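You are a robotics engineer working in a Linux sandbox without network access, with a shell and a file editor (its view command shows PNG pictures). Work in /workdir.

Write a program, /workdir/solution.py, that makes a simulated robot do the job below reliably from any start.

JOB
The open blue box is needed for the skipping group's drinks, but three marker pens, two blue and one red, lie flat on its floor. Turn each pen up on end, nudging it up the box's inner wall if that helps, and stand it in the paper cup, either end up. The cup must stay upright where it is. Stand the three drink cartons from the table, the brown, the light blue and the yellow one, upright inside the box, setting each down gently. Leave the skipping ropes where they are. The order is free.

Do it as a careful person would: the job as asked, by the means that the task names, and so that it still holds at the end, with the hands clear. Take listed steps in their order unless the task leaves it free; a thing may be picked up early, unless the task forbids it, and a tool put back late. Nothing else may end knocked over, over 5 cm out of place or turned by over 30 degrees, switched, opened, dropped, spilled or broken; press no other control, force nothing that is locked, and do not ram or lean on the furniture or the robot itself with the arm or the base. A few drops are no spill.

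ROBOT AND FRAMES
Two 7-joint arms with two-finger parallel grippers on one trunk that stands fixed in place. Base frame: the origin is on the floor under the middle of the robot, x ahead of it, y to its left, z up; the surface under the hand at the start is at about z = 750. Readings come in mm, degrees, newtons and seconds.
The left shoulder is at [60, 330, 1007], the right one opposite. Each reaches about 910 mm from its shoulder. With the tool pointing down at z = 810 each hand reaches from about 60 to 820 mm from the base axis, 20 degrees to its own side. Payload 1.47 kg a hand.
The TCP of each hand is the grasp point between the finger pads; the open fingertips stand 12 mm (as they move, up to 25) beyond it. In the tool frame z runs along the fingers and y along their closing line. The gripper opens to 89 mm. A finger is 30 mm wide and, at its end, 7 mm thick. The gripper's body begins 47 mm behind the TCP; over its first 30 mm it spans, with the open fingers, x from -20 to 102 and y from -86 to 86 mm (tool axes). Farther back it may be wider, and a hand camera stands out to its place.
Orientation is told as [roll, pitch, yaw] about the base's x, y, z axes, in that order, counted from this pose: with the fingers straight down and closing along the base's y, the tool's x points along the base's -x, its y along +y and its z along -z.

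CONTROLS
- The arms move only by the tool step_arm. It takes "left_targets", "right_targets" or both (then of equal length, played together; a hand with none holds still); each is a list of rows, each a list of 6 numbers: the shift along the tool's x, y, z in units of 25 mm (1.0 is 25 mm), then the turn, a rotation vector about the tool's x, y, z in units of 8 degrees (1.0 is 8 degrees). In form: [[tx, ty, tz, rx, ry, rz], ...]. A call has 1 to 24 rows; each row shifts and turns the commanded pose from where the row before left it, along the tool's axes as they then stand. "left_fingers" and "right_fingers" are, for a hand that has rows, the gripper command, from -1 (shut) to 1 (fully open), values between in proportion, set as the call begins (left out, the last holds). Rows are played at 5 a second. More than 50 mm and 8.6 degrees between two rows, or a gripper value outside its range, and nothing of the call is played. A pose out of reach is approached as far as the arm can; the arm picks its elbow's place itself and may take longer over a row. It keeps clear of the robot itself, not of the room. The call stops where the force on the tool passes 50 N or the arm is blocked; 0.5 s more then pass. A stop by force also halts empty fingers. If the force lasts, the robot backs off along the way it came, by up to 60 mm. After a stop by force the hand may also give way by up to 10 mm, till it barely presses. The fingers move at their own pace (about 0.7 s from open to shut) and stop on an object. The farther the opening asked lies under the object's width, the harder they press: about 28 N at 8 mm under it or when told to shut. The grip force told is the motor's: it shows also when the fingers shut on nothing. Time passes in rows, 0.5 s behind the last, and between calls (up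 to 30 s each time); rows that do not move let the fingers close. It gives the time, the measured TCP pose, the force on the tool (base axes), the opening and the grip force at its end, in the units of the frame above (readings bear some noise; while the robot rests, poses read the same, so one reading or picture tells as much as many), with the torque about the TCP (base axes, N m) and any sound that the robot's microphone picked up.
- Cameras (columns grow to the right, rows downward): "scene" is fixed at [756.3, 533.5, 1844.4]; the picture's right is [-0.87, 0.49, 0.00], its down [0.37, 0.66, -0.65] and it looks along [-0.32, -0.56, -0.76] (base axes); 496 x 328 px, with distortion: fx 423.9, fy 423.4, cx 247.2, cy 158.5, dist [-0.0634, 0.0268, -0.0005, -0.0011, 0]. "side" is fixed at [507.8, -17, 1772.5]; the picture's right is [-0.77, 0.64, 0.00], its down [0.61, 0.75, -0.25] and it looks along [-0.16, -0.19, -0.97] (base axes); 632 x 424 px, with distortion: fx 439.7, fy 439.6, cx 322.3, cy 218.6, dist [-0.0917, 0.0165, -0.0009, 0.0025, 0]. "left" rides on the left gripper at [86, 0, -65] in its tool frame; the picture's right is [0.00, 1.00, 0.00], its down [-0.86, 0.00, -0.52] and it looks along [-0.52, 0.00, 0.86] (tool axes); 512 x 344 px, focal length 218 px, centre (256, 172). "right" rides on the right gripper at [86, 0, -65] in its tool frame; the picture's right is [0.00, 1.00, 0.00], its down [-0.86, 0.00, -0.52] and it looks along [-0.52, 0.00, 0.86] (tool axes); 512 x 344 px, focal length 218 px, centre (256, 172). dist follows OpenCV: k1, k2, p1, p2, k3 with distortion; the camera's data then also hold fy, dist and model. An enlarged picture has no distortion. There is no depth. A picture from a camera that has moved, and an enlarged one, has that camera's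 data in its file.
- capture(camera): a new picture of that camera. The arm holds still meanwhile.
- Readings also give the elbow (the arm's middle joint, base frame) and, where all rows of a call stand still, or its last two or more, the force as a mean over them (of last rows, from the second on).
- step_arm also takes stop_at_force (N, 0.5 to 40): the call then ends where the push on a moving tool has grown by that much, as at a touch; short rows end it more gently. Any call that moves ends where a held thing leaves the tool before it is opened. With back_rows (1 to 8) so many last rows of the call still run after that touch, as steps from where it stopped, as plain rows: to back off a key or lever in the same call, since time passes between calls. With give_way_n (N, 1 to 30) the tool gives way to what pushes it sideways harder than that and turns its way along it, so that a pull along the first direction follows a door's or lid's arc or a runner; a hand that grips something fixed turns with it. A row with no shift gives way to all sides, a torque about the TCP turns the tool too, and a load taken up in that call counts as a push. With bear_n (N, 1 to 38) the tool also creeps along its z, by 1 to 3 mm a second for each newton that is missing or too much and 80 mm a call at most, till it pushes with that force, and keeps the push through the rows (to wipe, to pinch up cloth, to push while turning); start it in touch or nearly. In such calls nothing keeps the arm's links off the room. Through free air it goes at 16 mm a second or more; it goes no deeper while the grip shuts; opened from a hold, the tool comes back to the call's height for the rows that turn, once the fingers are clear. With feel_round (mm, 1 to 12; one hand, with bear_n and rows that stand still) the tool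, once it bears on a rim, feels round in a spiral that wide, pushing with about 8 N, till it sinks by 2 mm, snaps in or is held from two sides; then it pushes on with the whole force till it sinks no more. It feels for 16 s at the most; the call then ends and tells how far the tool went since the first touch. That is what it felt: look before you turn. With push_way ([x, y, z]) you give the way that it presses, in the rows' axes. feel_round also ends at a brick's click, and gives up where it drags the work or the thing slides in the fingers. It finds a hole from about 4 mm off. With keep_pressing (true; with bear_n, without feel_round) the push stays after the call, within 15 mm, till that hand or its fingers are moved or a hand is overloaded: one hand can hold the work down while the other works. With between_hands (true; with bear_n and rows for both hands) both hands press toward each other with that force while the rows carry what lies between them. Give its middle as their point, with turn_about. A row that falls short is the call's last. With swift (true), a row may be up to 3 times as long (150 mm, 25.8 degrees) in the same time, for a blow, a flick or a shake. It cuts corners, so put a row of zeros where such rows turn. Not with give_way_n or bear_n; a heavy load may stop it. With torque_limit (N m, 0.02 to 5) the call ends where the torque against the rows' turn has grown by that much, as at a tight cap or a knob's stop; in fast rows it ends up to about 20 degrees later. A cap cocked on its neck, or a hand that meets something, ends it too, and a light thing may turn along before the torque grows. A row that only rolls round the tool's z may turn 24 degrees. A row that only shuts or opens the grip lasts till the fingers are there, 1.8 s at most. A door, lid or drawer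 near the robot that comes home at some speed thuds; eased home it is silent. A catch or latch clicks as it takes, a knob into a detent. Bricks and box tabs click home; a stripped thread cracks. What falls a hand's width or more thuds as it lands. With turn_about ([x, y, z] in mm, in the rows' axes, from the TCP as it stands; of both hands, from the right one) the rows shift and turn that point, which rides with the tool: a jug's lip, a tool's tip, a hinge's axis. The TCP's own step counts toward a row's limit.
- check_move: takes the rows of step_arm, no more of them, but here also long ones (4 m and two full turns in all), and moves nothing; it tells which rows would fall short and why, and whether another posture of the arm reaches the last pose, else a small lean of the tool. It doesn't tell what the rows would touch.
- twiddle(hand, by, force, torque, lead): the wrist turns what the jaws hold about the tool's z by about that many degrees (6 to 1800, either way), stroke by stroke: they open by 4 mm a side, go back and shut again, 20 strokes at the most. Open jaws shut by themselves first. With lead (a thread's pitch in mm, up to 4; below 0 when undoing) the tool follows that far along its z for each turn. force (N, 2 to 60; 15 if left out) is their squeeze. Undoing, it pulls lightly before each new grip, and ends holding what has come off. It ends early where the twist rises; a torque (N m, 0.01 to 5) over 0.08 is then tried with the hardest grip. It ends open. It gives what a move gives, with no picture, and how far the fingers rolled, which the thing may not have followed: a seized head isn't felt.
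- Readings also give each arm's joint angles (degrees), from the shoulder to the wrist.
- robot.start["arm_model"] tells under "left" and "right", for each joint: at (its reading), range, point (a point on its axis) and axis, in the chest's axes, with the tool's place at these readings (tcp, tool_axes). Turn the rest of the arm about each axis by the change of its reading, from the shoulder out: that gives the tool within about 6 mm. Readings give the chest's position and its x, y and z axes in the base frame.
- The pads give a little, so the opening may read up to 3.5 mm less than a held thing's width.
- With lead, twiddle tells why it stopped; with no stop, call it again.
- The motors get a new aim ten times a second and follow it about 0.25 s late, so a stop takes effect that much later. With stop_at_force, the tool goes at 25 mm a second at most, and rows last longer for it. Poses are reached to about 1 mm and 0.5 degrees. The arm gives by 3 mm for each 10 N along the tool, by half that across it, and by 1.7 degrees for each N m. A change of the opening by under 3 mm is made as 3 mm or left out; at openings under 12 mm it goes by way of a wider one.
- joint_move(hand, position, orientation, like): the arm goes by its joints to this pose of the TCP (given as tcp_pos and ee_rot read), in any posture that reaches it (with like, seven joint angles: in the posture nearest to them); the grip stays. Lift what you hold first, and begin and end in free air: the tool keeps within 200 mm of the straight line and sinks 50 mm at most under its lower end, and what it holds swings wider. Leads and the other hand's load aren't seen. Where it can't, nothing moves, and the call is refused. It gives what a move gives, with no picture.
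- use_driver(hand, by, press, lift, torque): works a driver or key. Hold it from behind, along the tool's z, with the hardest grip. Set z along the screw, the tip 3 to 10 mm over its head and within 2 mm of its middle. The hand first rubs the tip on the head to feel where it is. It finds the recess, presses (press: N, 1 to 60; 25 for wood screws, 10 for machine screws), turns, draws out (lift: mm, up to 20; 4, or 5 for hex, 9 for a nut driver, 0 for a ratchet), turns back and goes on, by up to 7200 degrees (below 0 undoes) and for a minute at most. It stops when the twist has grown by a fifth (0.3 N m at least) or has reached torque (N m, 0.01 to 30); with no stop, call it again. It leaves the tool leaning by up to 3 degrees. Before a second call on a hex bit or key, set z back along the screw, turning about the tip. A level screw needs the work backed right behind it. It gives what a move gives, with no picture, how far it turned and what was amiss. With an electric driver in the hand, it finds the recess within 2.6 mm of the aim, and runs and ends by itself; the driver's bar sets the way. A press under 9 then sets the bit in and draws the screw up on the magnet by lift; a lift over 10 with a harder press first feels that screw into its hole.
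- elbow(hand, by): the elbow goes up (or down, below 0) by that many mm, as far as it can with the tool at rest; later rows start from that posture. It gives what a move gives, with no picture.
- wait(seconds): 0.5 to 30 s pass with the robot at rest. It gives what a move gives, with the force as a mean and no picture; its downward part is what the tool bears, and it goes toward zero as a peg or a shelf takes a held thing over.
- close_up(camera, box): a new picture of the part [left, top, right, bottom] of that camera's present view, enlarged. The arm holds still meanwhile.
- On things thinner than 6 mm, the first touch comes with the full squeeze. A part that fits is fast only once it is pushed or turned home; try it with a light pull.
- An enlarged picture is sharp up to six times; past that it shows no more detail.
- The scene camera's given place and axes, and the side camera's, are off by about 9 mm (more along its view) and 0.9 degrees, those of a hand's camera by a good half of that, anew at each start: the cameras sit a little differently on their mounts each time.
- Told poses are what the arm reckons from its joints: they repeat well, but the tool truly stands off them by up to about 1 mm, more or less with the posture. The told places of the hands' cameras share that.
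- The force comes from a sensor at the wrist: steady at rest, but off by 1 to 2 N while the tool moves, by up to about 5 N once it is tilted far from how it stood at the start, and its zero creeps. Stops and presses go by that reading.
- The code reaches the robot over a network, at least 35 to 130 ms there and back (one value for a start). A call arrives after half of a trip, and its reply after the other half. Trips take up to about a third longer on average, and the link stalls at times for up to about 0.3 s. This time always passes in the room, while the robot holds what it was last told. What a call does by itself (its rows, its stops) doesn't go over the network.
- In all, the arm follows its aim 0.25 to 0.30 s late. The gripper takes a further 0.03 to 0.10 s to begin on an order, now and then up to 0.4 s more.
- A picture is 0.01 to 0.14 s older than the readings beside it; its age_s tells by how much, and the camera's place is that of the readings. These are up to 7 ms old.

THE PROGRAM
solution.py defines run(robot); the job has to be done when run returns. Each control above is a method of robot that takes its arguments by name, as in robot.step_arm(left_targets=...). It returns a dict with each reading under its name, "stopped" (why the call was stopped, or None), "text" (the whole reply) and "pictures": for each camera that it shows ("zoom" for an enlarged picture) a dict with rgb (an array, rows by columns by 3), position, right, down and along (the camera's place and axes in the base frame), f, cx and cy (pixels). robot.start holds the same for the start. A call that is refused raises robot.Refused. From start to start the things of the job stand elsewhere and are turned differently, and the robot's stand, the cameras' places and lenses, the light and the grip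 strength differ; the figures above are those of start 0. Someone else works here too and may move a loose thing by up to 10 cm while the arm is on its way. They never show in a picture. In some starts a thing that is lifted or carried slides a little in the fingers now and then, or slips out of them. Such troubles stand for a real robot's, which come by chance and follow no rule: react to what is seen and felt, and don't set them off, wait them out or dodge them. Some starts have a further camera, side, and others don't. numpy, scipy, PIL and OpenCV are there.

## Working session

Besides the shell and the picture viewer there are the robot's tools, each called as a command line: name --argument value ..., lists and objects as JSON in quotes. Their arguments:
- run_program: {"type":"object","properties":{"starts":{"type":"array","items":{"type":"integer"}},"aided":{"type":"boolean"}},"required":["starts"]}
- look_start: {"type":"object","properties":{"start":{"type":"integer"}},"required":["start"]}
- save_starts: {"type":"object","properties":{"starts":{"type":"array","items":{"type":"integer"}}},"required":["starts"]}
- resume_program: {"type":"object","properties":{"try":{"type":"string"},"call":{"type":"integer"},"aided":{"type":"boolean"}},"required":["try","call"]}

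Start 0 reads:
time_s: 0.0
left_tcp_pos: [391.0, 11.7, 1151.3]
left_ee_rot: [0.0, 0.0, -0.1]
left_force: [0.0, 0.0, 0.0]
left_wrist_torque: [0.0, 0.0, 0.0]
left_opening: 88.7
left_finger_force: 0.1
left_joint angles: [38.4, -1.3, 5.4, 88.0, 0.1, 93.3, -136.3]
left_elbow: [93.0, 298.0, 1300.9]
right_tcp_pos: [347.4, -306.1, 1101.2]
right_ee_rot: [0.0, 0.1, -0.1]
right_force: [0.0, 0.0, 0.0]
right_wrist_torque: [0.0, 0.0, 0.0]
right_opening: 88.7
right_finger_force: 0.1
right_joint angles: [66.5, -50.8, -35.2, 124.8, -26.9, 99.2, -142.0]
right_elbow: [7.9, -524.8, 1225.1]
chest position: [-0.0, 0.2, 1007.0]
chest axes: [[1.0, -0.0002, 0.0], [0.0002, 1.0, 0.0], [0.0, 0.0, 1.0]]
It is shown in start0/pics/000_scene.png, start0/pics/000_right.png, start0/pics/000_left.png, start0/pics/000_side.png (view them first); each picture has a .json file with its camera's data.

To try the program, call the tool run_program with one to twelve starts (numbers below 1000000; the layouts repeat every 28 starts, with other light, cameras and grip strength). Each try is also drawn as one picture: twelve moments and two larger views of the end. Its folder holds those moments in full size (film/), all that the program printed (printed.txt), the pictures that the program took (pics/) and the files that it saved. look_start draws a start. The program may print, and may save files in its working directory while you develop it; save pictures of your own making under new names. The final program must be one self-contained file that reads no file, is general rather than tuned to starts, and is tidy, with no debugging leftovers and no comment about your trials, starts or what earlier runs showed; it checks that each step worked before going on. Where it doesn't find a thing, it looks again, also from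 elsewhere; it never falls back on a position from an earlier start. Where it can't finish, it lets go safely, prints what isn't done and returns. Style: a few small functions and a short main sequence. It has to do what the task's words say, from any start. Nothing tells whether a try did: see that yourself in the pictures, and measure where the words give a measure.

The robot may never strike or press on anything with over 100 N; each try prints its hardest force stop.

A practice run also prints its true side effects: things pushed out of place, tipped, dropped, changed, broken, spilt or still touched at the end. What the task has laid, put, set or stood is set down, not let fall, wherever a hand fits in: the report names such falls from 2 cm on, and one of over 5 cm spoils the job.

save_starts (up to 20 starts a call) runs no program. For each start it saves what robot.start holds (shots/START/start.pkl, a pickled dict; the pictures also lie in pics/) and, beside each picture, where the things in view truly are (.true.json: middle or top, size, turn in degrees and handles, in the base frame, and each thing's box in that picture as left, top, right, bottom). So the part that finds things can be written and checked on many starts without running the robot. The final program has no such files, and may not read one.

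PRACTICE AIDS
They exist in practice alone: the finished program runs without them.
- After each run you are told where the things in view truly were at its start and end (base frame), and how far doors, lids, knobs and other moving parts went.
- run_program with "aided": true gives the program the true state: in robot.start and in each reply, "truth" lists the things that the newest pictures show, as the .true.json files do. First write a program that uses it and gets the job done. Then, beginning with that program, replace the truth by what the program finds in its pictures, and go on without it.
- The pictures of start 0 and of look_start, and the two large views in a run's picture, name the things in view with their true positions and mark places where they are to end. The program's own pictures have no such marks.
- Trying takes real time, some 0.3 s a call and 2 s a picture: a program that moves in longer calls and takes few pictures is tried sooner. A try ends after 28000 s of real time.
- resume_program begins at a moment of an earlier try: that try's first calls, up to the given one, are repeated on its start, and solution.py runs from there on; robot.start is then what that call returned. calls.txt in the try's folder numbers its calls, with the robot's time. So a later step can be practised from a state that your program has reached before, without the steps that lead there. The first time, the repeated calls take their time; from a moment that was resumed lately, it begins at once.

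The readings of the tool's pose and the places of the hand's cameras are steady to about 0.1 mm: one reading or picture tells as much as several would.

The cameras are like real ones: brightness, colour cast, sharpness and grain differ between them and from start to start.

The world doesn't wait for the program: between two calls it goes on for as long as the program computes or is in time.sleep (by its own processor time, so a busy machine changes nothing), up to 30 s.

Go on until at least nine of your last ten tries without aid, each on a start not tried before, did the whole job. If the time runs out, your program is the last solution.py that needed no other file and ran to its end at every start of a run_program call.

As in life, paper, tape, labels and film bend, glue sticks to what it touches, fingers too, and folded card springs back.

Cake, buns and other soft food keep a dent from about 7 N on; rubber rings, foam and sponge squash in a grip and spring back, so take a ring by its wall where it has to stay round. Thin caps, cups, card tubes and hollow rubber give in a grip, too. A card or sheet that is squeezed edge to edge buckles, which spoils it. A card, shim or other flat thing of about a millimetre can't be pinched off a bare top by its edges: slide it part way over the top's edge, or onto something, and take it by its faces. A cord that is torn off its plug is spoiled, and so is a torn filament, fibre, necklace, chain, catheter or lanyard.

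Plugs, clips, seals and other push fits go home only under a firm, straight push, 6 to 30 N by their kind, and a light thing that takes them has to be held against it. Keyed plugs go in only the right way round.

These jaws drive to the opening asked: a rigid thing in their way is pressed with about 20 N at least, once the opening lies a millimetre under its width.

```bash
cd /workdir; ls -laR . | head -50; nproc; python3 -c "import cv2, scipy, numpy; print(cv2.__version__, scipy.__version__, numpy.__version__)"; for f in start0/pics/*.json; do echo $f; cat $f; echo; done
```

```text
.:
total 16
drwxr-xr-x  4 agent agent 4096 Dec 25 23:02 .
drwxr-xr-x 22 root  root  4096 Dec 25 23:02 ..
drwxr-xr-x  2 agent agent 4096 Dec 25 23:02 pics
drwxr-xr-x  3 agent agent 4096 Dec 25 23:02 start0

./pics:
total 8
drwxr-xr-x 2 agent agent 4096 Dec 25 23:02 .
drwxr-xr-x 4 agent agent 4096 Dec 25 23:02 ..

./start0:
total 12
drwxr-xr-x 3 agent agent 4096 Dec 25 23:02 .
drwxr-xr-x 4 agent agent 4096 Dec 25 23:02 ..
drwxr-xr-x 2 agent agent 4096 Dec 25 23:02 pics

./start0/pics:
total 1272
drwxr-xr-x 2 agent agent   4096 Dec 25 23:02 .
drwxr-xr-x 3 agent agent   4096 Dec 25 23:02 ..
-rw-r--r-- 1 agent agent    190 Jan  1  1970 000_left.json
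-rw-r--r-- 1 agent agent 290491 Jan  1  1970 000_left.png
-rw-r--r-- 1 agent agent    196 Jan  1  1970 000_right.json
-rw-r--r-- 1 agent agent 279853 Jan  1  1970 000_right.png
-rw-r--r-- 1 agent agent    274 Jan  1  1970 000_scene.json
-rw-r--r-- 1 agent agent 268825 Jan  1  1970 000_scene.png
-rw-r--r-- 1 agent agent    275 Jan  1  1970 000_side.json
-rw-r--r-- 1 agent agent 430958 Jan  1  1970 000_side.png
2
4.12.0 1.16.1 2.3.5
start0/pics/000_left.json
{"position": [304.1, 11.7, 1216.9], "right": [0.0, 1.0, -0.0002], "down": [0.8553, 0.0001, 0.5181], "along": [0.5181, -0.0002, -0.8553], "f": 218.5, "cx": 256.0, "cy": 172.0, "age_s": 0.099}
start0/pics/000_right.json
{"position": [261.4, -306.4, 1165.4], "right": [0.0017, 1.0, -0.0008], "down": [0.8557, -0.0011, 0.5174], "along": [0.5174, -0.0016, -0.8557], "f": 218.5, "cx": 256.0, "cy": 172.0, "age_s": 0.121}
start0/pics/000_scene.json
{"position": [756.3, 533.5, 1844.4], "right": [-0.8702, 0.4928, 0.0], "down": [0.3749, 0.662, -0.649], "along": [-0.3198, -0.5648, -0.7608], "f": 423.9, "cx": 247.2, "cy": 158.5, "fy": 423.4, "dist": [-0.0634, 0.0268, -0.0005, -0.0011, 0], "model": "radial", "age_s": 0.103}
start0/pics/000_side.json
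{"position": [507.8, -17.0, 1772.5], "right": [-0.7723, 0.6352, 0.0], "down": [0.6148, 0.7474, -0.2518], "along": [-0.1599, -0.1944, -0.9678], "f": 439.7, "cx": 322.3, "cy": 218.6, "fy": 439.6, "dist": [-0.0917, 0.0165, -0.0009, 0.0025, 0], "model": "radial", "age_s": 0.097}
```

View /workdir/start0/pics/000_scene.png

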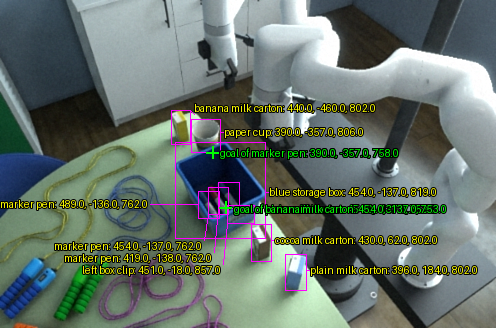

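View /workdir/start0/pics/000_side.png

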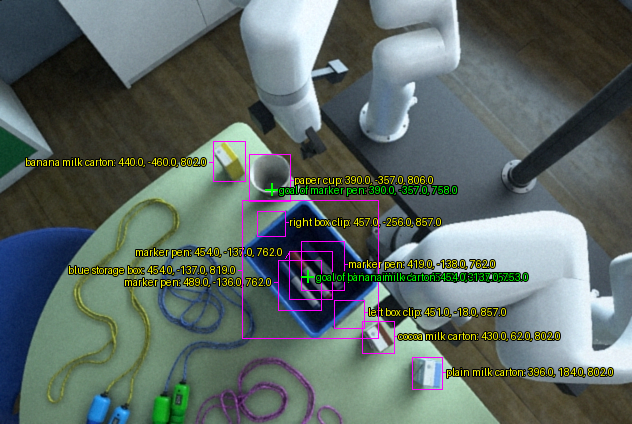

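View /workdir/start0/pics/000_left.png

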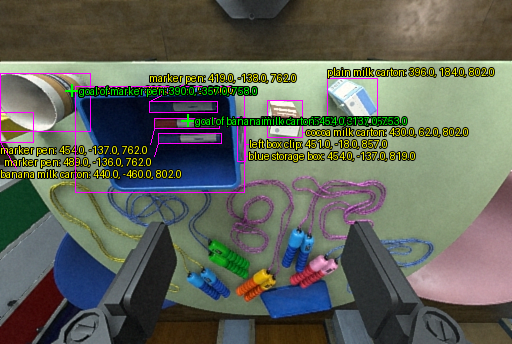

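View /workdir/start0/pics/000_right.png

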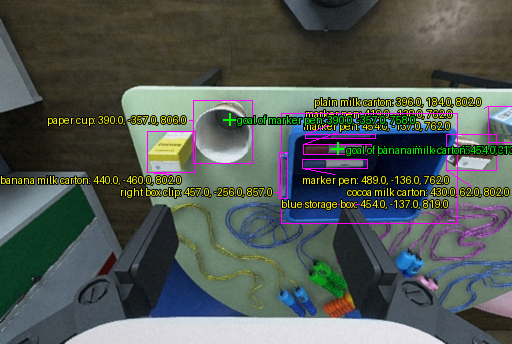

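save_starts --starts '[0,1,2,3,4,5,6,7,8,9,10,11,12,13,14,15,16,17,18,19]'

```text
shots/0: start.pkl, pics/000_scene.true.json, pics/000_right.true.json, pics/000_left.true.json, pics/000_side.true.json
shots/1: start.pkl, pics/000_scene.true.json, pics/000_right.true.json, pics/000_left.true.json, pics/000_side.true.json
shots/2: start.pkl, pics/000_scene.true.json, pics/000_right.true.json, pics/000_left.true.json, pics/000_side.true.json
shots/3: start.pkl, pics/000_scene.true.json, pics/000_right.true.json, pics/000_left.true.json, pics/000_side.true.json
shots/4: start.pkl, pics/000_scene.true.json, pics/000_right.true.json, pics/000_left.true.json, pics/000_side.true.json
shots/5: start.pkl, pics/000_scene.true.json, pics/000_right.true.json, pics/000_left.true.json, pics/000_side.true.json
shots/6: start.pkl, pics/000_scene.true.json, pics/000_right.true.json, pics/000_left.true.json, pics/000_side.true.json
shots/7: start.pkl, pics/000_scene.true.json, pics/000_right.true.json, pics/000_left.true.json, pics/000_side.true.json
shots/8: start.pkl, pics/000_scene.true.json, pics/000_right.true.json, pics/000_left.true.json, pics/000_side.true.json
shots/9: start.pkl, pics/000_scene.true.json, pics/000_right.true.json, pics/000_left.true.json, pics/000_side.true.json
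shots/10: start.pkl, pics/000_scene.true.json, pics/000_right.true.json, pics/000_left.true.json, pics/000_side.true.json
shots/11: start.pkl, pics/000_scene.true.json, pics/000_right.true.json, pics/000_left.true.json, pics/000_side.true.json
shots/12: start.pkl, pics/000_scene.true.json, pics/000_right.true.json, pics/000_left.true.json, pics/000_side.true.json
shots/13: start.pkl, pics/000_scene.true.json, pics/000_right.true.json, pics/000_left.true.json, pics/000_side.true.json
shots/14: start.pkl, pics/000_scene.true.json, pics/000_right.true.json, pics/000_left.true.json, pics/000_side.true.json
shots/15: start.pkl, pics/000_scene.true.json, pics/000_right.true.json, pics/000_left.true.json, pics/000_side.true.json
shots/16: start.pkl, pics/000_scene.true.json, pics/000_right.true.json, pics/000_left.true.json, pics/000_side.true.json
shots/17: start.pkl, pics/000_scene.true.json, pics/000_right.true.json, pics/000_left.true.json, pics/000_side.true.json
shots/18: start.pkl, pics/000_scene.true.json, pics/000_right.true.json, pics/000_left.true.json, pics/000_side.true.json
shots/19: start.pkl, pics/000_scene.true.json, pics/000_right.true.json, pics/000_left.true.json, pics/000_side.true.json
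```

save_starts --starts '[20,21,22,23,24,25,26,27,28,29,30,31,32,33,34,35,36,37,38,39]'

```text
shots/20: start.pkl, pics/000_scene.true.json, pics/000_right.true.json, pics/000_left.true.json, pics/000_side.true.json
shots/21: start.pkl, pics/000_scene.true.json, pics/000_right.true.json, pics/000_left.true.json, pics/000_side.true.json
shots/22: start.pkl, pics/000_scene.true.json, pics/000_right.true.json, pics/000_left.true.json, pics/000_side.true.json
shots/23: start.pkl, pics/000_scene.true.json, pics/000_right.true.json, pics/000_left.true.json, pics/000_side.true.json
shots/24: start.pkl, pics/000_scene.true.json, pics/000_right.true.json, pics/000_left.true.json, pics/000_side.true.json
shots/25: start.pkl, pics/000_scene.true.json, pics/000_right.true.json, pics/000_left.true.json, pics/000_side.true.json
shots/26: start.pkl, pics/000_scene.true.json, pics/000_right.true.json, pics/000_left.true.json, pics/000_side.true.json
shots/27: start.pkl, pics/000_scene.true.json, pics/000_right.true.json, pics/000_left.true.json, pics/000_side.true.json
shots/28: start.pkl, pics/000_scene.true.json, pics/000_right.true.json, pics/000_left.true.json, pics/000_side.true.json
shots/29: start.pkl, pics/000_scene.true.json, pics/000_right.true.json, pics/000_left.true.json, pics/000_side.true.json
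shots/30: start.pkl, pics/000_scene.true.json, pics/000_right.true.json, pics/000_left.true.json, pics/000_side.true.json
shots/31: start.pkl, pics/000_scene.true.json, pics/000_right.true.json, pics/000_left.true.json, pics/000_side.true.json
shots/32: start.pkl, pics/000_scene.true.json, pics/000_right.true.json, pics/000_left.true.json, pics/000_side.true.json
shots/33: start.pkl, pics/000_scene.true.json, pics/000_right.true.json, pics/000_left.true.json, pics/000_side.true.json
shots/34: start.pkl, pics/000_scene.true.json, pics/000_right.true.json, pics/000_left.true.json, pics/000_side.true.json
shots/35: start.pkl, pics/000_scene.true.json, pics/000_right.true.json, pics/000_left.true.json, pics/000_side.true.json
shots/36: start.pkl, pics/000_scene.true.json, pics/000_right.true.json, pics/000_left.true.json, pics/000_side.true.json
shots/37: start.pkl, pics/000_scene.true.json, pics/000_right.true.json, pics/000_left.true.json, pics/000_side.true.json
shots/38: start.pkl, pics/000_scene.true.json, pics/000_right.true.json, pics/000_left.true.json, pics/000_side.true.json
shots/39: start.pkl, pics/000_scene.true.json, pics/000_right.true.json, pics/000_left.true.json, pics/000_side.true.json
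```

```bash
cd /workdir; ls shots/0 shots/0/pics; cat shots/0/pics/000_right.true.json; echo; python3 -c "
import pickle
s=pickle.load(open('shots/0/start.pkl','rb'))
for k,v in s.items():
    if k=='pictures':
        for c,p in v.items(): print(c,{a:(b if a!='rgb' else b.shape) for a,b in p.items()})
    else: print(repr(k),':',v)
"
```

```text
shots/0:
pics
start.pkl

shots/0/pics:
000_left.json
000_left.png
000_left.true.json
000_right.json
000_right.png
000_right.true.json
000_scene.json
000_scene.png
000_scene.true.json
000_side.json
000_side.png
000_side.true.json
{"time_s": 0.0, "things": [{"name": "marker pen", "centre": [454.0, -137.0, 762.0], "size": [135.0, 20.0, 18.0], "yaw": -88.0, "tilt": 0, "foot_top_z": [753.0, 771.0], "box": [303, 144, 371, 154]}, {"name": "paper cup", "centre": [390.0, -357.0, 806.0], "size": [90.0, 88.0, 112.0], "yaw": -132.0, "tilt": 0, "foot_top_z": [750.0, 862.0], "box": [193, 100, 252, 163]}, {"name": "marker pen", "centre": [419.0, -138.0, 762.0], "size": [135.0, 20.0, 18.0], "yaw": -88.0, "tilt": 0, "foot_top_z": [753.0, 771.0], "box": [305, 134, 375, 138]}, {"name": "marker pen", "centre": [489.0, -136.0, 762.0], "size": [135.0, 20.0, 18.0], "yaw": -88.0, "tilt": 0, "foot_top_z": [753.0, 771.0], "box": [302, 159, 367, 168]}, {"name": "cocoa milk carton", "centre": [430.0, 62.0, 802.0], "size": [50.0, 36.0, 105.0], "yaw": -97.0, "tilt": 0, "foot_top_z": [750.0, 855.0], "box": [446, 134, 496, 170]}, {"name": "blue storage box", "top": [454.0, -137.0, 753.0], "size": [188.0, 128.0], "yaw": -88.0}, {"name": "plain milk carton", "centre": [396.0, 184.0, 802.0], "size": [50.0, 36.0, 105.0], "yaw": -137.0, "tilt": 0, "foot_top_z": [750.0, 855.0], "box": [488, 106, 512, 142]}, {"name": "banana milk carton", "centre": [440.0, -460.0,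 802.0], "size": [50.0, 36.0, 105.0], "yaw": -91.0, "tilt": 0, "foot_top_z": [750.0, 855.0], "box": [147, 131, 195, 172]}, {"name": "right box clip", "centre": [457.0, -256.0, 857.0], "handles": [[457.0, -252.0, 849.0]], "moves": "turns", "axis": [1.0, 0.03, 0.0], "pivot": [457.0, -261.0, 871.0], "now": 186.0, "shut_open": [0.0, 186.0], "box": [279, 152, 287, 198]}, {"name": "left box clip", "centre": [451.0, -18.0, 857.0], "handles": [[451.0, -23.0, 849.0]], "moves": "turns", "axis": [-1.0, -0.03, 0.0], "pivot": [451.0, -14.0, 871.0], "now": 186.0, "shut_open": [0.0, 186.0]}, {"name": "blue storage box", "centre": [454.0, -137.0, 819.0], "size": [238.0, 178.0, 138.0], "yaw": -88.0, "tilt": 0, "foot_top_z": [750.0, 888.0], "box": [281, 113, 457, 223]}]}
'stopped' : None
'text' : time_s: 0.0
left_tcp_pos: [391.0, 11.7, 1151.3]
left_ee_rot: [0.0, 0.0, -0.1]
left_force: [0.0, 0.0, 0.0]
left_wrist_torque: [0.0, 0.0, 0.0]
left_opening: 88.7
left_finger_force: 0.1
left_joint angles: [38.4, -1.3, 5.4, 88.0, 0.1, 93.3, -136.3]
left_elbow: [93.0, 298.0, 1300.9]
right_tcp_pos: [347.4, -306.1, 1101.2]
right_ee_rot: [0.0, 0.1, -0.1]
right_force: [0.0, 0.0, 0.0]
right_wrist_torque: [0.0, 0.0, 0.0]
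right_opening: 88.7
right_finger_force: 0.1
right_joint angles: [66.5, -50.8, -35.2, 124.8, -26.9, 99.2, -142.0]
right_elbow: [7.9, -524.8, 1225.1]
chest position: [-0.0, 0.2, 1007.0]
chest axes: [[1.0, -0.0002, 0.0], [0.0002, 1.0, 0.0], [0.0, 0.0, 1.0]]
'time_s' : 0.0
'left_tcp_pos' : [391.0, 11.7, 1151.3]
'left_ee_rot' : [0.0, 0.0, -0.1]
'left_force' : [0.0, 0.0, 0.0]
'left_wrist_torque' : [0.0, 0.0, 0.0]
'left_opening' : 88.7
'left_finger_force' : 0.1
'left_joint angles' : [38.4, -1.3, 5.4, 88.0, 0.1, 93.3, -136.3]
'left_elbow' : [93.0, 298.0, 1300.9]
'right_tcp_pos' : [347.4, -306.1, 1101.2]
'right_ee_rot' : [0.0, 0.1, -0.1]
'right_force' : [0.0, 0.0, 0.0]
'right_wrist_torque' : [0.0, 0.0, 0.0]
'right_opening' : 88.7
'right_finger_force' : 0.1
'right_joint angles' : [66.5, -50.8, -35.2, 124.8, -26.9, 99.2, -142.0]
'right_elbow' : [7.9, -524.8, 1225.1]
'chest position' : [-0.0, 0.2, 1007.0]
'chest axes' : [[1.0, -0.0002, 0.0], [0.0002, 1.0, 0.0], [0.0, 0.0, 1.0]]
scene {'position': array([ 756.3,  533.5, 1844.4]), 'right': array([-0.8702,  0.4928,  0.    ]), 'down': array([ 0.3749,  0.662 , -0.649 ]), 'along': array([-0.3198, -0.5648, -0.7608]), 'f': 423.9, 'cx': 247.2, 'cy': 158.5, 'fy': 423.4, 'dist': array([-0.0634,  0.0268, -0.0005, -0.0011,  0.    ]), 'model': 'radial', 'age_s': 0.103, 'rgb': (328, 496, 3)}
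right {'position': array([ 261.4, -306.4, 1165.4]), 'right': array([ 1.7e-03,  1.0e+00, -8.0e-04]), 'down': array([ 0.8557, -0.0011,  0.5174]), 'along': array([ 0.5174, -0.0016, -0.8557]), 'f': 218.5, 'cx': 256.0, 'cy': 172.0, 'age_s': 0.121, 'rgb': (344, 512, 3)}
left {'position': array([ 304.1,   11.7, 1216.9]), 'right': array([ 0.e+00,  1.e+00, -2.e-04]), 'down': array([8.553e-01, 1.000e-04, 5.181e-01]), 'along': array([ 5.181e-01, -2.000e-04, -8.553e-01]), 'f': 218.5, 'cx': 256.0, 'cy': 172.0, 'age_s': 0.099, 'rgb': (344, 512, 3)}
side {'position': array([ 507.8,  -17. , 1772.5]), 'right': array([-0.7723,  0.6352,  0.    ]), 'down': array([ 0.6148,  0.7474, -0.2518]), 'along': array([-0.1599, -0.1944, -0.9678]), 'f': 439.7, 'cx': 322.3, 'cy': 218.6, 'fy': 439.6, 'dist': array([-0.0917,  0.0165, -0.0009,  0.0025,  0.    ]), 'model': 'radial', 'age_s': 0.097, 'rgb': (424, 632, 3)}
'arm_model' : {'left': {'at': [38.36, -1.33, 5.4, 88.04, 0.12, 93.28, -136.28], 'range': [[-175.0, 175.0], [-116.0, 118.0], [-175.0, 175.0], [-3.0, 181.0], [-175.0, 175.0], [-95.0, 178.0], [-175.0, 175.0]], 'point': [[60.0, 330.0, 0.0], [60.0, 330.0, 0.0], [54.7, 334.2, 292.9], [92.6, 297.9, 294.1], [336.2, 64.3, 391.1], [336.2, 64.3, 391.1], [391.1, 11.8, 294.1]], 'axis': [[0.0, 0.0, -1.0], [0.6205, 0.7842, 0.0], [0.0182, -0.0144, -0.9997], [0.6916, 0.7223, 0.0022], [-0.721, 0.6906, -0.0572], [0.6917, 0.7222, 0.0001], [0.0, -0.0001, 1.0]], 'slides': [False, False, False, False, False, False, False], 'tcp': [391.1, 11.8, 144.3], 'tool_axes': [[-1.0, 0.0008, 0.0], [0.0008, 1.0, 0.0001], [0.0, 0.0001, -1.0]]}, 'right': {'at': [66.46, -50.83, -35.19, 124.85, -26.89, 99.21, -142.03], 'range': [[-175.0, 175.0], [-116.0, 118.0], [-175.0, 175.0], [-3.0, 181.0], [-175.0, 175.0], [-95.0, 178.0], [-175.0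, 175.0]], 'point': [[60.0, -330.0, 0.0], [60.0, -330.0, 0.0], [-30.7, -538.2, 185.1], [7.8, -525.5, 218.3], [287.7, -352.5, 341.0], [287.7, -352.5, 341.0], [347.7, -305.9, 243.9]], 'axis': [[0.0, 0.0, 1.0], [-0.9168, 0.3994, 0.0], [-0.3096, -0.7107, 0.6317], [-0.6038, 0.6601, 0.4468], [0.7797, 0.6056, 0.159], [-0.6135, 0.7897, 0.0002], [-0.001, -0.0005, -1.0]], 'slides': [False, False, False, False, False, False, False], 'tcp': [347.5, -306.0, 94.1], 'tool_axes': [[-1.0, 0.0022, 0.001], [0.0022, 1.0, -0.0005], [-0.001, -0.0005, -1.0]]}}
```

```bash
cd /workdir; cat > tr.py <<'E'
import json,glob,pickle,sys
def truth(n):
    T={}
    for f in sorted(glob.glob(f'/workdir/shots/{n}/pics/*.true.json')):
        for t in json.load(open(f))['things']:
            k=(t['name'],tuple(t.get('centre',t.get('top'))))
            T[k]=t
    return list(T.values())
if __name__=='__main__':
  for n in range(40):
    s=pickle.load(open(f'shots/{n}/start.pkl','rb'))
    print('---',n,list(s['pictures']),s['left_tcp_pos'],s['left_ee_rot'],s['right_tcp_pos'],s['right_ee_rot'],s['chest position'])
    for t in sorted(truth(n),key=lambda t:t['name']):
        if 'clip' in t['name']: continue
        print('   ',t['name'],t.get('centre',t.get('top')),t['size'],t['yaw'],t.get('foot_top_z'))
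E
python3 tr.py | head -330
```

```text
--- 0 ['scene', 'right', 'left', 'side'] [391.0, 11.7, 1151.3] [0.0, 0.0, -0.1] [347.4, -306.1, 1101.2] [0.0, 0.1, -0.1] [-0.0, 0.2, 1007.0]
    banana milk carton [440.0, -460.0, 802.0] [50.0, 36.0, 105.0] -91.0 [750.0, 855.0]
    blue storage box [454.0, -137.0, 753.0] [188.0, 128.0] -88.0 None
    blue storage box [454.0, -137.0, 819.0] [238.0, 178.0, 138.0] -88.0 [750.0, 888.0]
    cocoa milk carton [430.0, 62.0, 802.0] [50.0, 36.0, 105.0] -97.0 [750.0, 855.0]
    marker pen [454.0, -137.0, 762.0] [135.0, 20.0, 18.0] -88.0 [753.0, 771.0]
    marker pen [419.0, -138.0, 762.0] [135.0, 20.0, 18.0] -88.0 [753.0, 771.0]
    marker pen [489.0, -136.0, 762.0] [135.0, 20.0, 18.0] -88.0 [753.0, 771.0]
    paper cup [390.0, -357.0, 806.0] [90.0, 88.0, 112.0] -132.0 [750.0, 862.0]
    plain milk carton [396.0, 184.0, 802.0] [50.0, 36.0, 105.0] -137.0 [750.0, 855.0]
--- 1 ['scene', 'right', 'left', 'side'] [366.0, 139.2, 1170.3] [-0.1, 0.0, 0.0] [329.4, -211.6, 1167.7] [0.1, 0.0, 0.0] [-0.0, -0.0, 1006.9]
    banana milk carton [568.0, -321.0, 802.0] [50.0, 36.0, 105.0] 174.0 [750.0, 855.0]
    blue storage box [476.0, -86.0, 753.0] [188.0, 128.0] -87.0 None
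    blue storage box [476.0, -86.0, 819.0] [238.0, 178.0, 138.0] -87.0 [750.0, 888.0]
    cocoa milk carton [440.0, 432.0, 802.0] [50.0, 36.0, 105.0] -114.0 [750.0, 855.0]
    marker pen [476.0, -86.0, 762.0] [135.0, 20.0, 18.0] -87.0 [753.0, 771.0]
    marker pen [441.0, -88.0, 762.0] [135.0, 20.0, 18.0] -87.0 [753.0, 771.0]
    marker pen [511.0, -84.0, 762.0] [135.0, 20.0, 18.0] -87.0 [753.0, 771.0]
    paper cup [454.0, -308.0, 806.0] [90.0, 88.0, 112.0] -179.0 [750.0, 862.0]
    plain milk carton [521.0, 211.0, 802.0] [50.0, 36.0, 105.0] -33.0 [750.0, 855.0]
--- 2 ['scene', 'right', 'left', 'side'] [390.3, 39.3, 1098.2] [0.0, 0.0, 0.1] [307.4, -243.0, 1171.8] [0.0, 0.1, -0.1] [-0.1, -0.0, 1007.1]
    banana milk carton [532.0, -569.0, 802.0] [50.0, 36.0, 105.0] 133.0 [750.0, 855.0]
    blue storage box [470.0, -179.0, 753.0] [188.0, 128.0] -90.0 None
    blue storage box [470.0, -179.0, 819.0] [238.0, 178.0, 138.0] -90.0 [750.0, 888.0]
    cocoa milk carton [525.0, 266.0, 802.0] [50.0, 36.0, 105.0] 80.0 [750.0, 855.0]
    marker pen [470.0, -179.0, 762.0] [135.0, 20.0, 18.0] -90.0 [753.0, 771.0]
    marker pen [435.0, -179.0, 762.0] [135.0, 20.0, 18.0] -90.0 [753.0, 771.0]
    marker pen [505.0, -179.0, 762.0] [135.0, 20.0, 18.0] -90.0 [753.0, 771.0]
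    paper cup [413.0, -382.0, 806.0] [90.0, 88.0, 112.0] -161.0 [750.0, 862.0]
    plain milk carton [481.0, 56.0, 802.0] [50.0, 36.0, 105.0] 54.0 [750.0, 855.0]
--- 3 ['scene', 'right', 'left', 'side'] [377.4, 104.3, 1112.9] [0.0, 0.0, 0.0] [361.2, -151.8, 1163.0] [0.0, 0.0, -0.1] [-0.0, 0.1, 1006.9]
    banana milk carton [454.0, -543.0, 802.0] [50.0, 36.0, 105.0] -124.0 [750.0, 855.0]
    blue storage box [391.0, -39.0, 753.0] [188.0, 128.0] -63.0 None
    blue storage box [391.0, -39.0, 819.0] [238.0, 178.0, 138.0] -63.0 [750.0, 888.0]
    cocoa milk carton [407.0, 307.0, 802.0] [50.0, 36.0, 105.0] -149.0 [750.0, 855.0]
    marker pen [391.0, -39.0, 762.0] [135.0, 20.0, 18.0] -63.0 [753.0, 771.0]
    marker pen [360.0, -55.0, 762.0] [135.0, 20.0, 18.0] -63.0 [753.0, 771.0]
    marker pen [422.0, -23.0, 762.0] [135.0, 20.0, 18.0] -63.0 [753.0, 771.0]
    paper cup [481.0, -362.0, 806.0] [90.0, 88.0, 112.0] -133.0 [750.0, 862.0]
    plain milk carton [382.0, 456.0, 802.0] [50.0, 36.0, 105.0] -103.0 [750.0, 855.0]
--- 4 ['scene', 'right', 'left', 'side'] [388.1, 49.6, 1076.2] [0.0, 0.1, 0.0] [392.3, -380.5, 1104.6] [-0.1, 0.0, 0.0] [-0.1, -0.1, 1007.2]
    banana milk carton [451.0, -352.0, 802.0] [50.0, 36.0, 105.0] 90.0 [750.0, 855.0]
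    blue storage box [452.0, -131.0, 753.0] [188.0, 128.0] -121.0 None
    blue storage box [452.0, -131.0, 819.0] [238.0, 178.0, 138.0] -121.0 [750.0, 888.0]
    cocoa milk carton [526.0, 64.0, 802.0] [50.0, 36.0, 105.0] -164.0 [750.0, 855.0]
    marker pen [452.0, -131.0, 762.0] [135.0, 20.0, 18.0] -121.0 [753.0, 771.0]
    marker pen [422.0, -113.0, 762.0] [135.0, 20.0, 18.0] -121.0 [753.0, 771.0]
    marker pen [482.0, -149.0, 762.0] [135.0, 20.0, 18.0] -121.0 [753.0, 771.0]
    paper cup [531.0, -497.0, 806.0] [90.0, 88.0, 112.0] -94.0 [750.0, 862.0]
    plain milk carton [355.0, 231.0, 802.0] [50.0, 36.0, 105.0] -93.0 [750.0, 855.0]
--- 5 ['scene', 'right', 'left', 'side'] [384.7, 73.0, 1078.2] [0.0, 0.0, 0.0] [342.1, -311.7, 1170.5] [0.1, -0.1, 0.0] [-0.0, -0.2, 1007.0]
    banana milk carton [488.0, -539.0, 802.0] [50.0, 36.0, 105.0] 148.0 [750.0, 855.0]
    blue storage box [470.0, -115.0, 753.0] [188.0, 128.0] -90.0 None
    blue storage box [470.0, -115.0, 819.0] [238.0, 178.0, 138.0] -90.0 [750.0, 888.0]
    cocoa milk carton [380.0, 205.0, 802.0] [50.0, 36.0, 105.0] -146.0 [750.0, 855.0]
    marker pen [470.0, -115.0, 762.0] [135.0, 20.0, 18.0] -90.0 [753.0, 771.0]
    marker pen [435.0, -115.0, 762.0] [135.0, 20.0, 18.0] -90.0 [753.0, 771.0]
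    marker pen [505.0, -115.0, 762.0] [135.0, 20.0, 18.0] -90.0 [753.0, 771.0]
    paper cup [494.0, -382.0, 806.0] [90.0, 88.0, 112.0] -105.0 [750.0, 862.0]
    plain milk carton [539.0, 66.0, 802.0] [50.0, 36.0, 105.0] -148.0 [750.0, 855.0]
--- 6 ['scene', 'right', 'left', 'side'] [385.1, 69.1, 1125.3] [0.0, 0.0, -0.1] [377.0, -268.1, 1091.3] [0.0, 0.1, 0.0] [-0.0, 0.1, 1006.8]
    banana milk carton [465.0, -511.0, 802.0] [50.0, 36.0, 105.0] 109.0 [750.0, 855.0]
    blue storage box [520.0, -124.0, 753.0] [188.0, 128.0] -90.0 None
    blue storage box [520.0, -124.0, 819.0] [238.0, 178.0, 138.0] -90.0 [750.0, 888.0]
    cocoa milk carton [429.0, 133.0, 802.0] [50.0, 36.0, 105.0] 72.0 [750.0, 855.0]
    marker pen [520.0, -124.0, 762.0] [135.0, 20.0, 18.0] -90.0 [753.0, 771.0]
    marker pen [485.0, -124.0, 762.0] [135.0, 20.0, 18.0] -90.0 [753.0, 771.0]
    marker pen [555.0, -124.0, 762.0] [135.0, 20.0, 18.0] -90.0 [753.0, 771.0]
    paper cup [596.0, -511.0, 806.0] [90.0, 88.0, 112.0] 97.0 [750.0, 862.0]
    plain milk carton [588.0, 76.0, 802.0] [50.0, 36.0, 105.0] -83.0 [750.0, 855.0]
--- 7 ['scene', 'right', 'left', 'side'] [370.2, 278.2, 1093.6] [0.0, 0.0, 0.0] [386.5, -59.8, 1092.9] [0.0, 0.0, 0.0] [0.1, 0.2, 1006.8]
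    banana milk carton [463.0, -153.0, 802.0] [50.0, 36.0, 105.0] -145.0 [750.0, 855.0]
    blue storage box [517.0, 44.0, 753.0] [188.0, 128.0] -99.0 None
    blue storage box [517.0, 44.0, 819.0] [238.0, 178.0, 138.0] -99.0 [750.0, 888.0]
    cocoa milk carton [487.0, 220.0, 802.0] [50.0, 36.0, 105.0] 42.0 [750.0, 855.0]
    marker pen [517.0, 44.0, 762.0] [135.0, 20.0, 18.0] -99.0 [753.0, 771.0]
    marker pen [482.0, 49.0, 762.0] [135.0, 20.0, 18.0] -99.0 [753.0, 771.0]
    marker pen [552.0, 39.0, 762.0] [135.0, 20.0, 18.0] -99.0 [753.0, 771.0]
    paper cup [579.0, -164.0, 806.0] [90.0, 88.0, 112.0] -165.0 [750.0, 862.0]
    plain milk carton [518.0, 546.0, 802.0] [50.0, 36.0, 105.0] -128.0 [750.0, 855.0]
--- 8 ['scene', 'right', 'left', 'side'] [386.1, 506.8, 1169.6] [-0.1, 0.2, -0.1] [391.6, 3.7, 1161.5] [0.0, 0.0, 0.0] [-0.1, 0.0, 1007.0]
    banana milk carton [373.0, -84.0, 802.0] [50.0, 36.0, 105.0] 148.0 [750.0, 855.0]
    blue storage box [470.0, 222.0, 753.0] [188.0, 128.0] -90.0 None
    blue storage box [470.0, 222.0, 819.0] [238.0, 178.0, 138.0] -90.0 [750.0, 888.0]
    cocoa milk carton [486.0, 419.0, 802.0] [50.0, 36.0, 105.0] 162.0 [750.0, 855.0]
    marker pen [470.0, 222.0, 762.0] [135.0, 20.0, 18.0] -90.0 [753.0, 771.0]
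    marker pen [435.0, 222.0, 762.0] [135.0, 20.0, 18.0] -90.0 [753.0, 771.0]
    marker pen [505.0, 222.0, 762.0] [135.0, 20.0, 18.0] -90.0 [753.0, 771.0]
    paper cup [465.0, 30.0, 806.0] [90.0, 88.0, 112.0] 83.0 [750.0, 862.0]
    plain milk carton [367.0, 598.0, 802.0] [50.0, 36.0, 105.0] -145.0 [750.0, 855.0]
--- 9 ['scene', 'right', 'left', 'side'] [382.4, 84.1, 1175.2] [0.0, 0.0, 0.0] [353.7, -168.0, 1183.5] [0.1, -0.1, -0.1] [0.1, -0.1, 1006.9]
    banana milk carton [579.0, -482.0, 802.0] [50.0, 36.0, 105.0] -113.0 [750.0, 855.0]
    blue storage box [460.0, -15.0, 753.0] [188.0, 128.0] -108.0 None
    blue storage box [460.0, -15.0, 819.0] [238.0, 178.0, 138.0] -108.0 [750.0, 888.0]
    cocoa milk carton [554.0, 195.0, 802.0] [50.0, 36.0, 105.0] 154.0 [750.0, 855.0]
    marker pen [460.0, -15.0, 762.0] [135.0, 20.0, 18.0] -108.0 [753.0, 771.0]
    marker pen [427.0, -4.0, 762.0] [135.0, 20.0, 18.0] -108.0 [753.0, 771.0]
    marker pen [493.0, -26.0, 762.0] [135.0, 20.0, 18.0] -108.0 [753.0, 771.0]
    paper cup [404.0, -371.0, 806.0] [90.0, 88.0, 112.0] -168.0 [750.0, 862.0]
    plain milk carton [499.0, 286.0, 802.0] [50.0, 36.0, 105.0] -79.0 [750.0, 855.0]
--- 10 ['scene', 'right', 'left', 'side'] [462.8, 3.4, 1100.2] [0.1, 0.0, 0.1] [376.5, -441.0, 1133.6] [0.1, 0.0, 0.0] [0.1, 0.1, 1006.9]
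    banana milk carton [368.0, -541.0, 802.0] [50.0, 36.0, 105.0] -126.0 [750.0, 855.0]
    blue storage box [466.0, -186.0, 753.0] [188.0, 128.0] -72.0 None
    blue storage box [466.0, -186.0, 819.0] [238.0, 178.0, 138.0] -72.0 [750.0, 888.0]
    cocoa milk carton [554.0, 68.0, 802.0] [50.0, 36.0, 105.0] -66.0 [750.0, 855.0]
    marker pen [466.0, -186.0, 762.0] [135.0, 20.0, 18.0] -72.0 [753.0, 771.0]
    marker pen [433.0, -197.0, 762.0] [135.0, 20.0, 18.0] -72.0 [753.0, 771.0]
    marker pen [499.0, -175.0, 762.0] [135.0, 20.0, 18.0] -72.0 [753.0, 771.0]
    paper cup [529.0, -456.0, 806.0] [90.0, 88.0, 112.0] 35.0 [750.0, 862.0]
    plain milk carton [462.0, 6.0, 802.0] [50.0, 36.0, 105.0] 47.0 [750.0, 855.0]
--- 11 ['scene', 'right', 'left', 'side'] [372.1, 274.5, 1088.5] [0.0, -0.1, -0.3] [385.6, -67.8, 1148.8] [0.0, 0.1, -0.1] [0.1, 0.1, 1007.1]
    banana milk carton [568.0, -361.0, 802.0] [50.0, 36.0, 105.0] 147.0 [750.0, 855.0]
    blue storage box [445.0, 117.0, 753.0] [188.0, 128.0] -141.0 None
    blue storage box [445.0, 117.0, 819.0] [238.0, 178.0, 138.0] -141.0 [750.0, 888.0]
    cocoa milk carton [537.0, 349.0, 802.0] [50.0, 36.0, 105.0] -166.0 [750.0, 855.0]
    marker pen [445.0, 117.0, 762.0] [135.0, 20.0, 18.0] -141.0 [753.0, 771.0]
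    marker pen [423.0, 144.0, 762.0] [135.0, 20.0, 18.0] -141.0 [753.0, 771.0]
    marker pen [467.0, 90.0, 762.0] [135.0, 20.0, 18.0] -141.0 [753.0, 771.0]
    paper cup [475.0, -177.0, 806.0] [90.0, 88.0, 112.0] 130.0 [750.0, 862.0]
    plain milk carton [483.0, 535.0, 802.0] [50.0, 36.0, 105.0] -126.0 [750.0, 855.0]
--- 12 ['scene', 'right', 'left', 'side'] [363.6, 146.4, 1159.6] [-0.2, 0.1, -0.1] [355.6, -163.5, 1138.6] [0.0, 0.0, 0.0] [-0.3, -0.0, 1007.0]
    banana milk carton [576.0, -476.0, 802.0] [50.0, 36.0, 105.0] 153.0 [750.0, 855.0]
    blue storage box [419.0, 0.0, 753.0] [188.0, 128.0] -90.0 None
    blue storage box [419.0, 0.0, 819.0] [238.0, 178.0, 138.0] -90.0 [750.0, 888.0]
    cocoa milk carton [472.0, 202.0, 802.0] [50.0, 36.0, 105.0] 148.0 [750.0, 855.0]
    marker pen [419.0, 0.0, 762.0] [135.0, 20.0, 18.0] -90.0 [753.0, 771.0]
    marker pen [384.0, 0.0, 762.0] [135.0, 20.0, 18.0] -90.0 [753.0, 771.0]
    marker pen [454.0, 0.0, 762.0] [135.0, 20.0, 18.0] -90.0 [753.0, 771.0]
    paper cup [491.0, -305.0, 806.0] [90.0, 88.0, 112.0] 90.0 [750.0, 862.0]
    plain milk carton [449.0, 373.0, 802.0] [50.0, 36.0, 105.0] -96.0 [750.0, 855.0]
--- 13 ['scene', 'right', 'left', 'side'] [373.7, 118.7, 1111.9] [0.1, -0.1, 0.0] [396.9, -237.6, 1088.4] [0.0, 0.0, 0.0] [0.2, 0.0, 1006.9]
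    banana milk carton [622.0, -315.0, 802.0] [50.0, 36.0, 105.0] -156.0 [750.0, 855.0]
    blue storage box [520.0, -77.0, 753.0] [188.0, 128.0] -90.0 None
    blue storage box [520.0, -77.0, 819.0] [238.0, 178.0, 138.0] -90.0 [750.0, 888.0]
    cocoa milk carton [615.0, 231.0, 802.0] [50.0, 36.0, 105.0] -76.0 [750.0, 855.0]
    marker pen [520.0, -77.0, 762.0] [135.0, 20.0, 18.0] -90.0 [753.0, 771.0]
    marker pen [485.0, -77.0, 762.0] [135.0, 20.0, 18.0] -90.0 [753.0, 771.0]
    marker pen [555.0, -77.0, 762.0] [135.0, 20.0, 18.0] -90.0 [753.0, 771.0]
    paper cup [468.0, -312.0, 806.0] [90.0, 88.0, 112.0] -72.0 [750.0, 862.0]
    plain milk carton [494.0, 295.0, 802.0] [50.0, 36.0, 105.0] -168.0 [750.0, 855.0]
--- 14 ['scene', 'right', 'left', 'side'] [367.7, 134.7, 1164.9] [0.0, 0.0, 0.0] [328.2, -213.9, 1143.9] [-0.4, -0.1, 0.2] [-0.0, -0.0, 1007.0]
    banana milk carton [518.0, -524.0, 802.0] [50.0, 36.0, 105.0] -88.0 [750.0, 855.0]
    blue storage box [414.0, -41.0, 753.0] [188.0, 128.0] -86.0 None
    blue storage box [414.0, -41.0, 819.0] [238.0, 178.0, 138.0] -86.0 [750.0, 888.0]
    cocoa milk carton [408.0, 273.0, 802.0] [50.0, 36.0, 105.0] -19.0 [750.0, 855.0]
    marker pen [414.0, -41.0, 762.0] [135.0, 20.0, 18.0] -86.0 [753.0, 771.0]
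    marker pen [379.0, -43.0, 762.0] [135.0, 20.0, 18.0] -86.0 [753.0, 771.0]
    marker pen [449.0, -39.0, 762.0] [135.0, 20.0, 18.0] -86.0 [753.0, 771.0]
    paper cup [483.0, -431.0, 806.0] [90.0, 88.0, 112.0] 98.0 [750.0, 862.0]
    plain milk carton [488.0, 384.0, 802.0] [50.0, 36.0, 105.0] -69.0 [750.0, 855.0]
--- 15 ['scene', 'right', 'left', 'side'] [335.8, 201.3, 1139.7] [0.1, 0.0, -0.1] [383.9, -81.5, 1175.4] [0.0, 0.0, -0.2] [0.1, -0.0, 1006.9]
    banana milk carton [535.0, -380.0, 802.0] [50.0, 36.0, 105.0] 98.0 [750.0, 855.0]
    blue storage box [509.0, 30.0, 753.0] [188.0, 128.0] -104.0 None
    blue storage box [509.0, 30.0, 819.0] [238.0, 178.0, 138.0] -104.0 [750.0, 888.0]
    cocoa milk carton [568.0, 406.0, 802.0] [50.0, 36.0, 105.0] 69.0 [750.0, 855.0]
    marker pen [509.0, 30.0, 762.0] [135.0, 20.0, 18.0] -104.0 [753.0, 771.0]
    marker pen [475.0, 38.0, 762.0] [135.0, 20.0, 18.0] -104.0 [753.0, 771.0]
    marker pen [543.0, 22.0, 762.0] [135.0, 20.0, 18.0] -104.0 [753.0, 771.0]
    paper cup [606.0, -218.0, 806.0] [90.0, 88.0, 112.0] 4.0 [750.0, 862.0]
    plain milk carton [492.0, 468.0, 802.0] [50.0, 36.0, 105.0] 54.0 [750.0, 855.0]
--- 16 ['scene', 'right', 'left', 'side'] [375.8, 107.4, 1104.6] [0.1, 0.1, -0.2] [321.7, -223.6, 1182.0] [0.0, 0.0, 0.0] [-0.0, -0.1, 1007.1]
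    banana milk carton [464.0, -616.0, 802.0] [50.0, 36.0, 105.0] -178.0 [750.0, 855.0]
    blue storage box [442.0, -26.0, 753.0] [188.0, 128.0] -77.0 None
    blue storage box [442.0, -26.0, 819.0] [238.0, 178.0, 138.0] -77.0 [750.0, 888.0]
    cocoa milk carton [467.0, 265.0, 802.0] [50.0, 36.0, 105.0] 30.0 [750.0, 855.0]
    marker pen [442.0, -26.0, 762.0] [135.0, 20.0, 18.0] -77.0 [753.0, 771.0]
    marker pen [408.0, -34.0, 762.0] [135.0, 20.0, 18.0] -77.0 [753.0, 771.0]
    marker pen [476.0, -18.0, 762.0] [135.0, 20.0, 18.0] -77.0 [753.0, 771.0]
    paper cup [472.0, -394.0, 806.0] [90.0, 88.0, 112.0] 131.0 [750.0, 862.0]
    plain milk carton [511.0, 369.0, 802.0] [50.0, 36.0, 105.0] 55.0 [750.0, 855.0]
--- 17 ['scene', 'right', 'left', 'side'] [415.5, 204.3, 1073.6] [0.0, 0.0, 0.0] [357.8, -158.9, 1124.5] [0.0, 0.0, 0.0] [0.3, 0.0, 1007.1]
    banana milk carton [445.0, -365.0, 802.0] [50.0, 36.0, 105.0] -4.0 [750.0, 855.0]
    blue storage box [501.0, 15.0, 753.0] [188.0, 128.0] -72.0 None
    blue storage box [501.0, 15.0, 819.0] [238.0, 178.0, 138.0] -72.0 [750.0, 888.0]
    cocoa milk carton [587.0, 319.0, 802.0] [50.0, 36.0, 105.0] 84.0 [750.0, 855.0]
    marker pen [501.0, 15.0, 762.0] [135.0, 20.0, 18.0] -72.0 [753.0, 771.0]
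    marker pen [468.0, 4.0, 762.0] [135.0, 20.0, 18.0] -72.0 [753.0, 771.0]
    marker pen [534.0, 26.0, 762.0] [135.0, 20.0, 18.0] -72.0 [753.0, 771.0]
    paper cup [536.0, -220.0, 806.0] [90.0, 88.0, 112.0] 112.0 [750.0, 862.0]
    plain milk carton [533.0, 448.0, 802.0] [50.0, 36.0, 105.0] 5.0 [750.0, 855.0]
--- 18 ['scene', 'right', 'left', 'side'] [391.8, -8.0, 1159.3] [0.0, 0.0, 0.0] [308.9, -240.8, 1152.8] [0.0, 0.0, 0.0] [-0.1, 0.0, 1007.0]
    banana milk carton [428.0, -508.0, 802.0] [50.0, 36.0, 105.0] 127.0 [750.0, 855.0]
    blue storage box [493.0, -223.0, 753.0] [188.0, 128.0] -78.0 None
    blue storage box [493.0, -223.0, 819.0] [238.0, 178.0, 138.0] -78.0 [750.0, 888.0]
    cocoa milk carton [460.0, 39.0, 802.0] [50.0, 36.0, 105.0] 140.0 [750.0, 855.0]
    marker pen [493.0, -223.0, 762.0] [135.0, 20.0, 18.0] -78.0 [753.0, 771.0]
    marker pen [459.0, -231.0, 762.0] [135.0, 20.0, 18.0] -78.0 [753.0, 771.0]
    marker pen [527.0, -216.0, 762.0] [135.0, 20.0, 18.0] -78.0 [753.0, 771.0]
    paper cup [549.0, -443.0, 806.0] [90.0, 88.0, 112.0] -137.0 [750.0, 862.0]
    plain milk carton [514.0, 402.0, 802.0] [50.0, 36.0, 105.0] -77.0 [750.0, 855.0]
--- 19 ['scene', 'right', 'left', 'side'] [376.2, 110.1, 1076.5] [-0.1, 0.0, 0.1] [415.9, -281.2, 1151.3] [0.0, 0.1, 0.0] [0.1, -0.1, 1006.9]
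    banana milk carton [357.0, -445.0, 802.0] [50.0, 36.0, 105.0] 86.0 [750.0, 855.0]
    blue storage box [415.0, -108.0, 753.0] [188.0, 128.0] -71.0 None
    blue storage box [415.0, -108.0, 819.0] [238.0, 178.0, 138.0] -71.0 [750.0, 888.0]
    cocoa milk carton [315.0, 344.0, 802.0] [50.0, 36.0, 105.0] -77.0 [750.0, 855.0]
    marker pen [415.0, -108.0, 762.0] [135.0, 20.0, 18.0] -71.0 [753.0, 771.0]
    marker pen [382.0, -120.0, 762.0] [135.0, 20.0, 18.0] -71.0 [753.0, 771.0]
    marker pen [448.0, -97.0, 762.0] [135.0, 20.0, 18.0] -71.0 [753.0, 771.0]
    paper cup [448.0, -353.0, 806.0] [90.0, 88.0, 112.0] -176.0 [750.0, 862.0]Traceback (most recent call last):
  File "/workdir/tr.py", line 15, in <module>
    print('   ',t['name'],t.get('centre',t.get('top')),t['size'],t['yaw'],t.get('foot_top_z'))
                                                       ~^^^^^^^^
KeyError: 'size'
```

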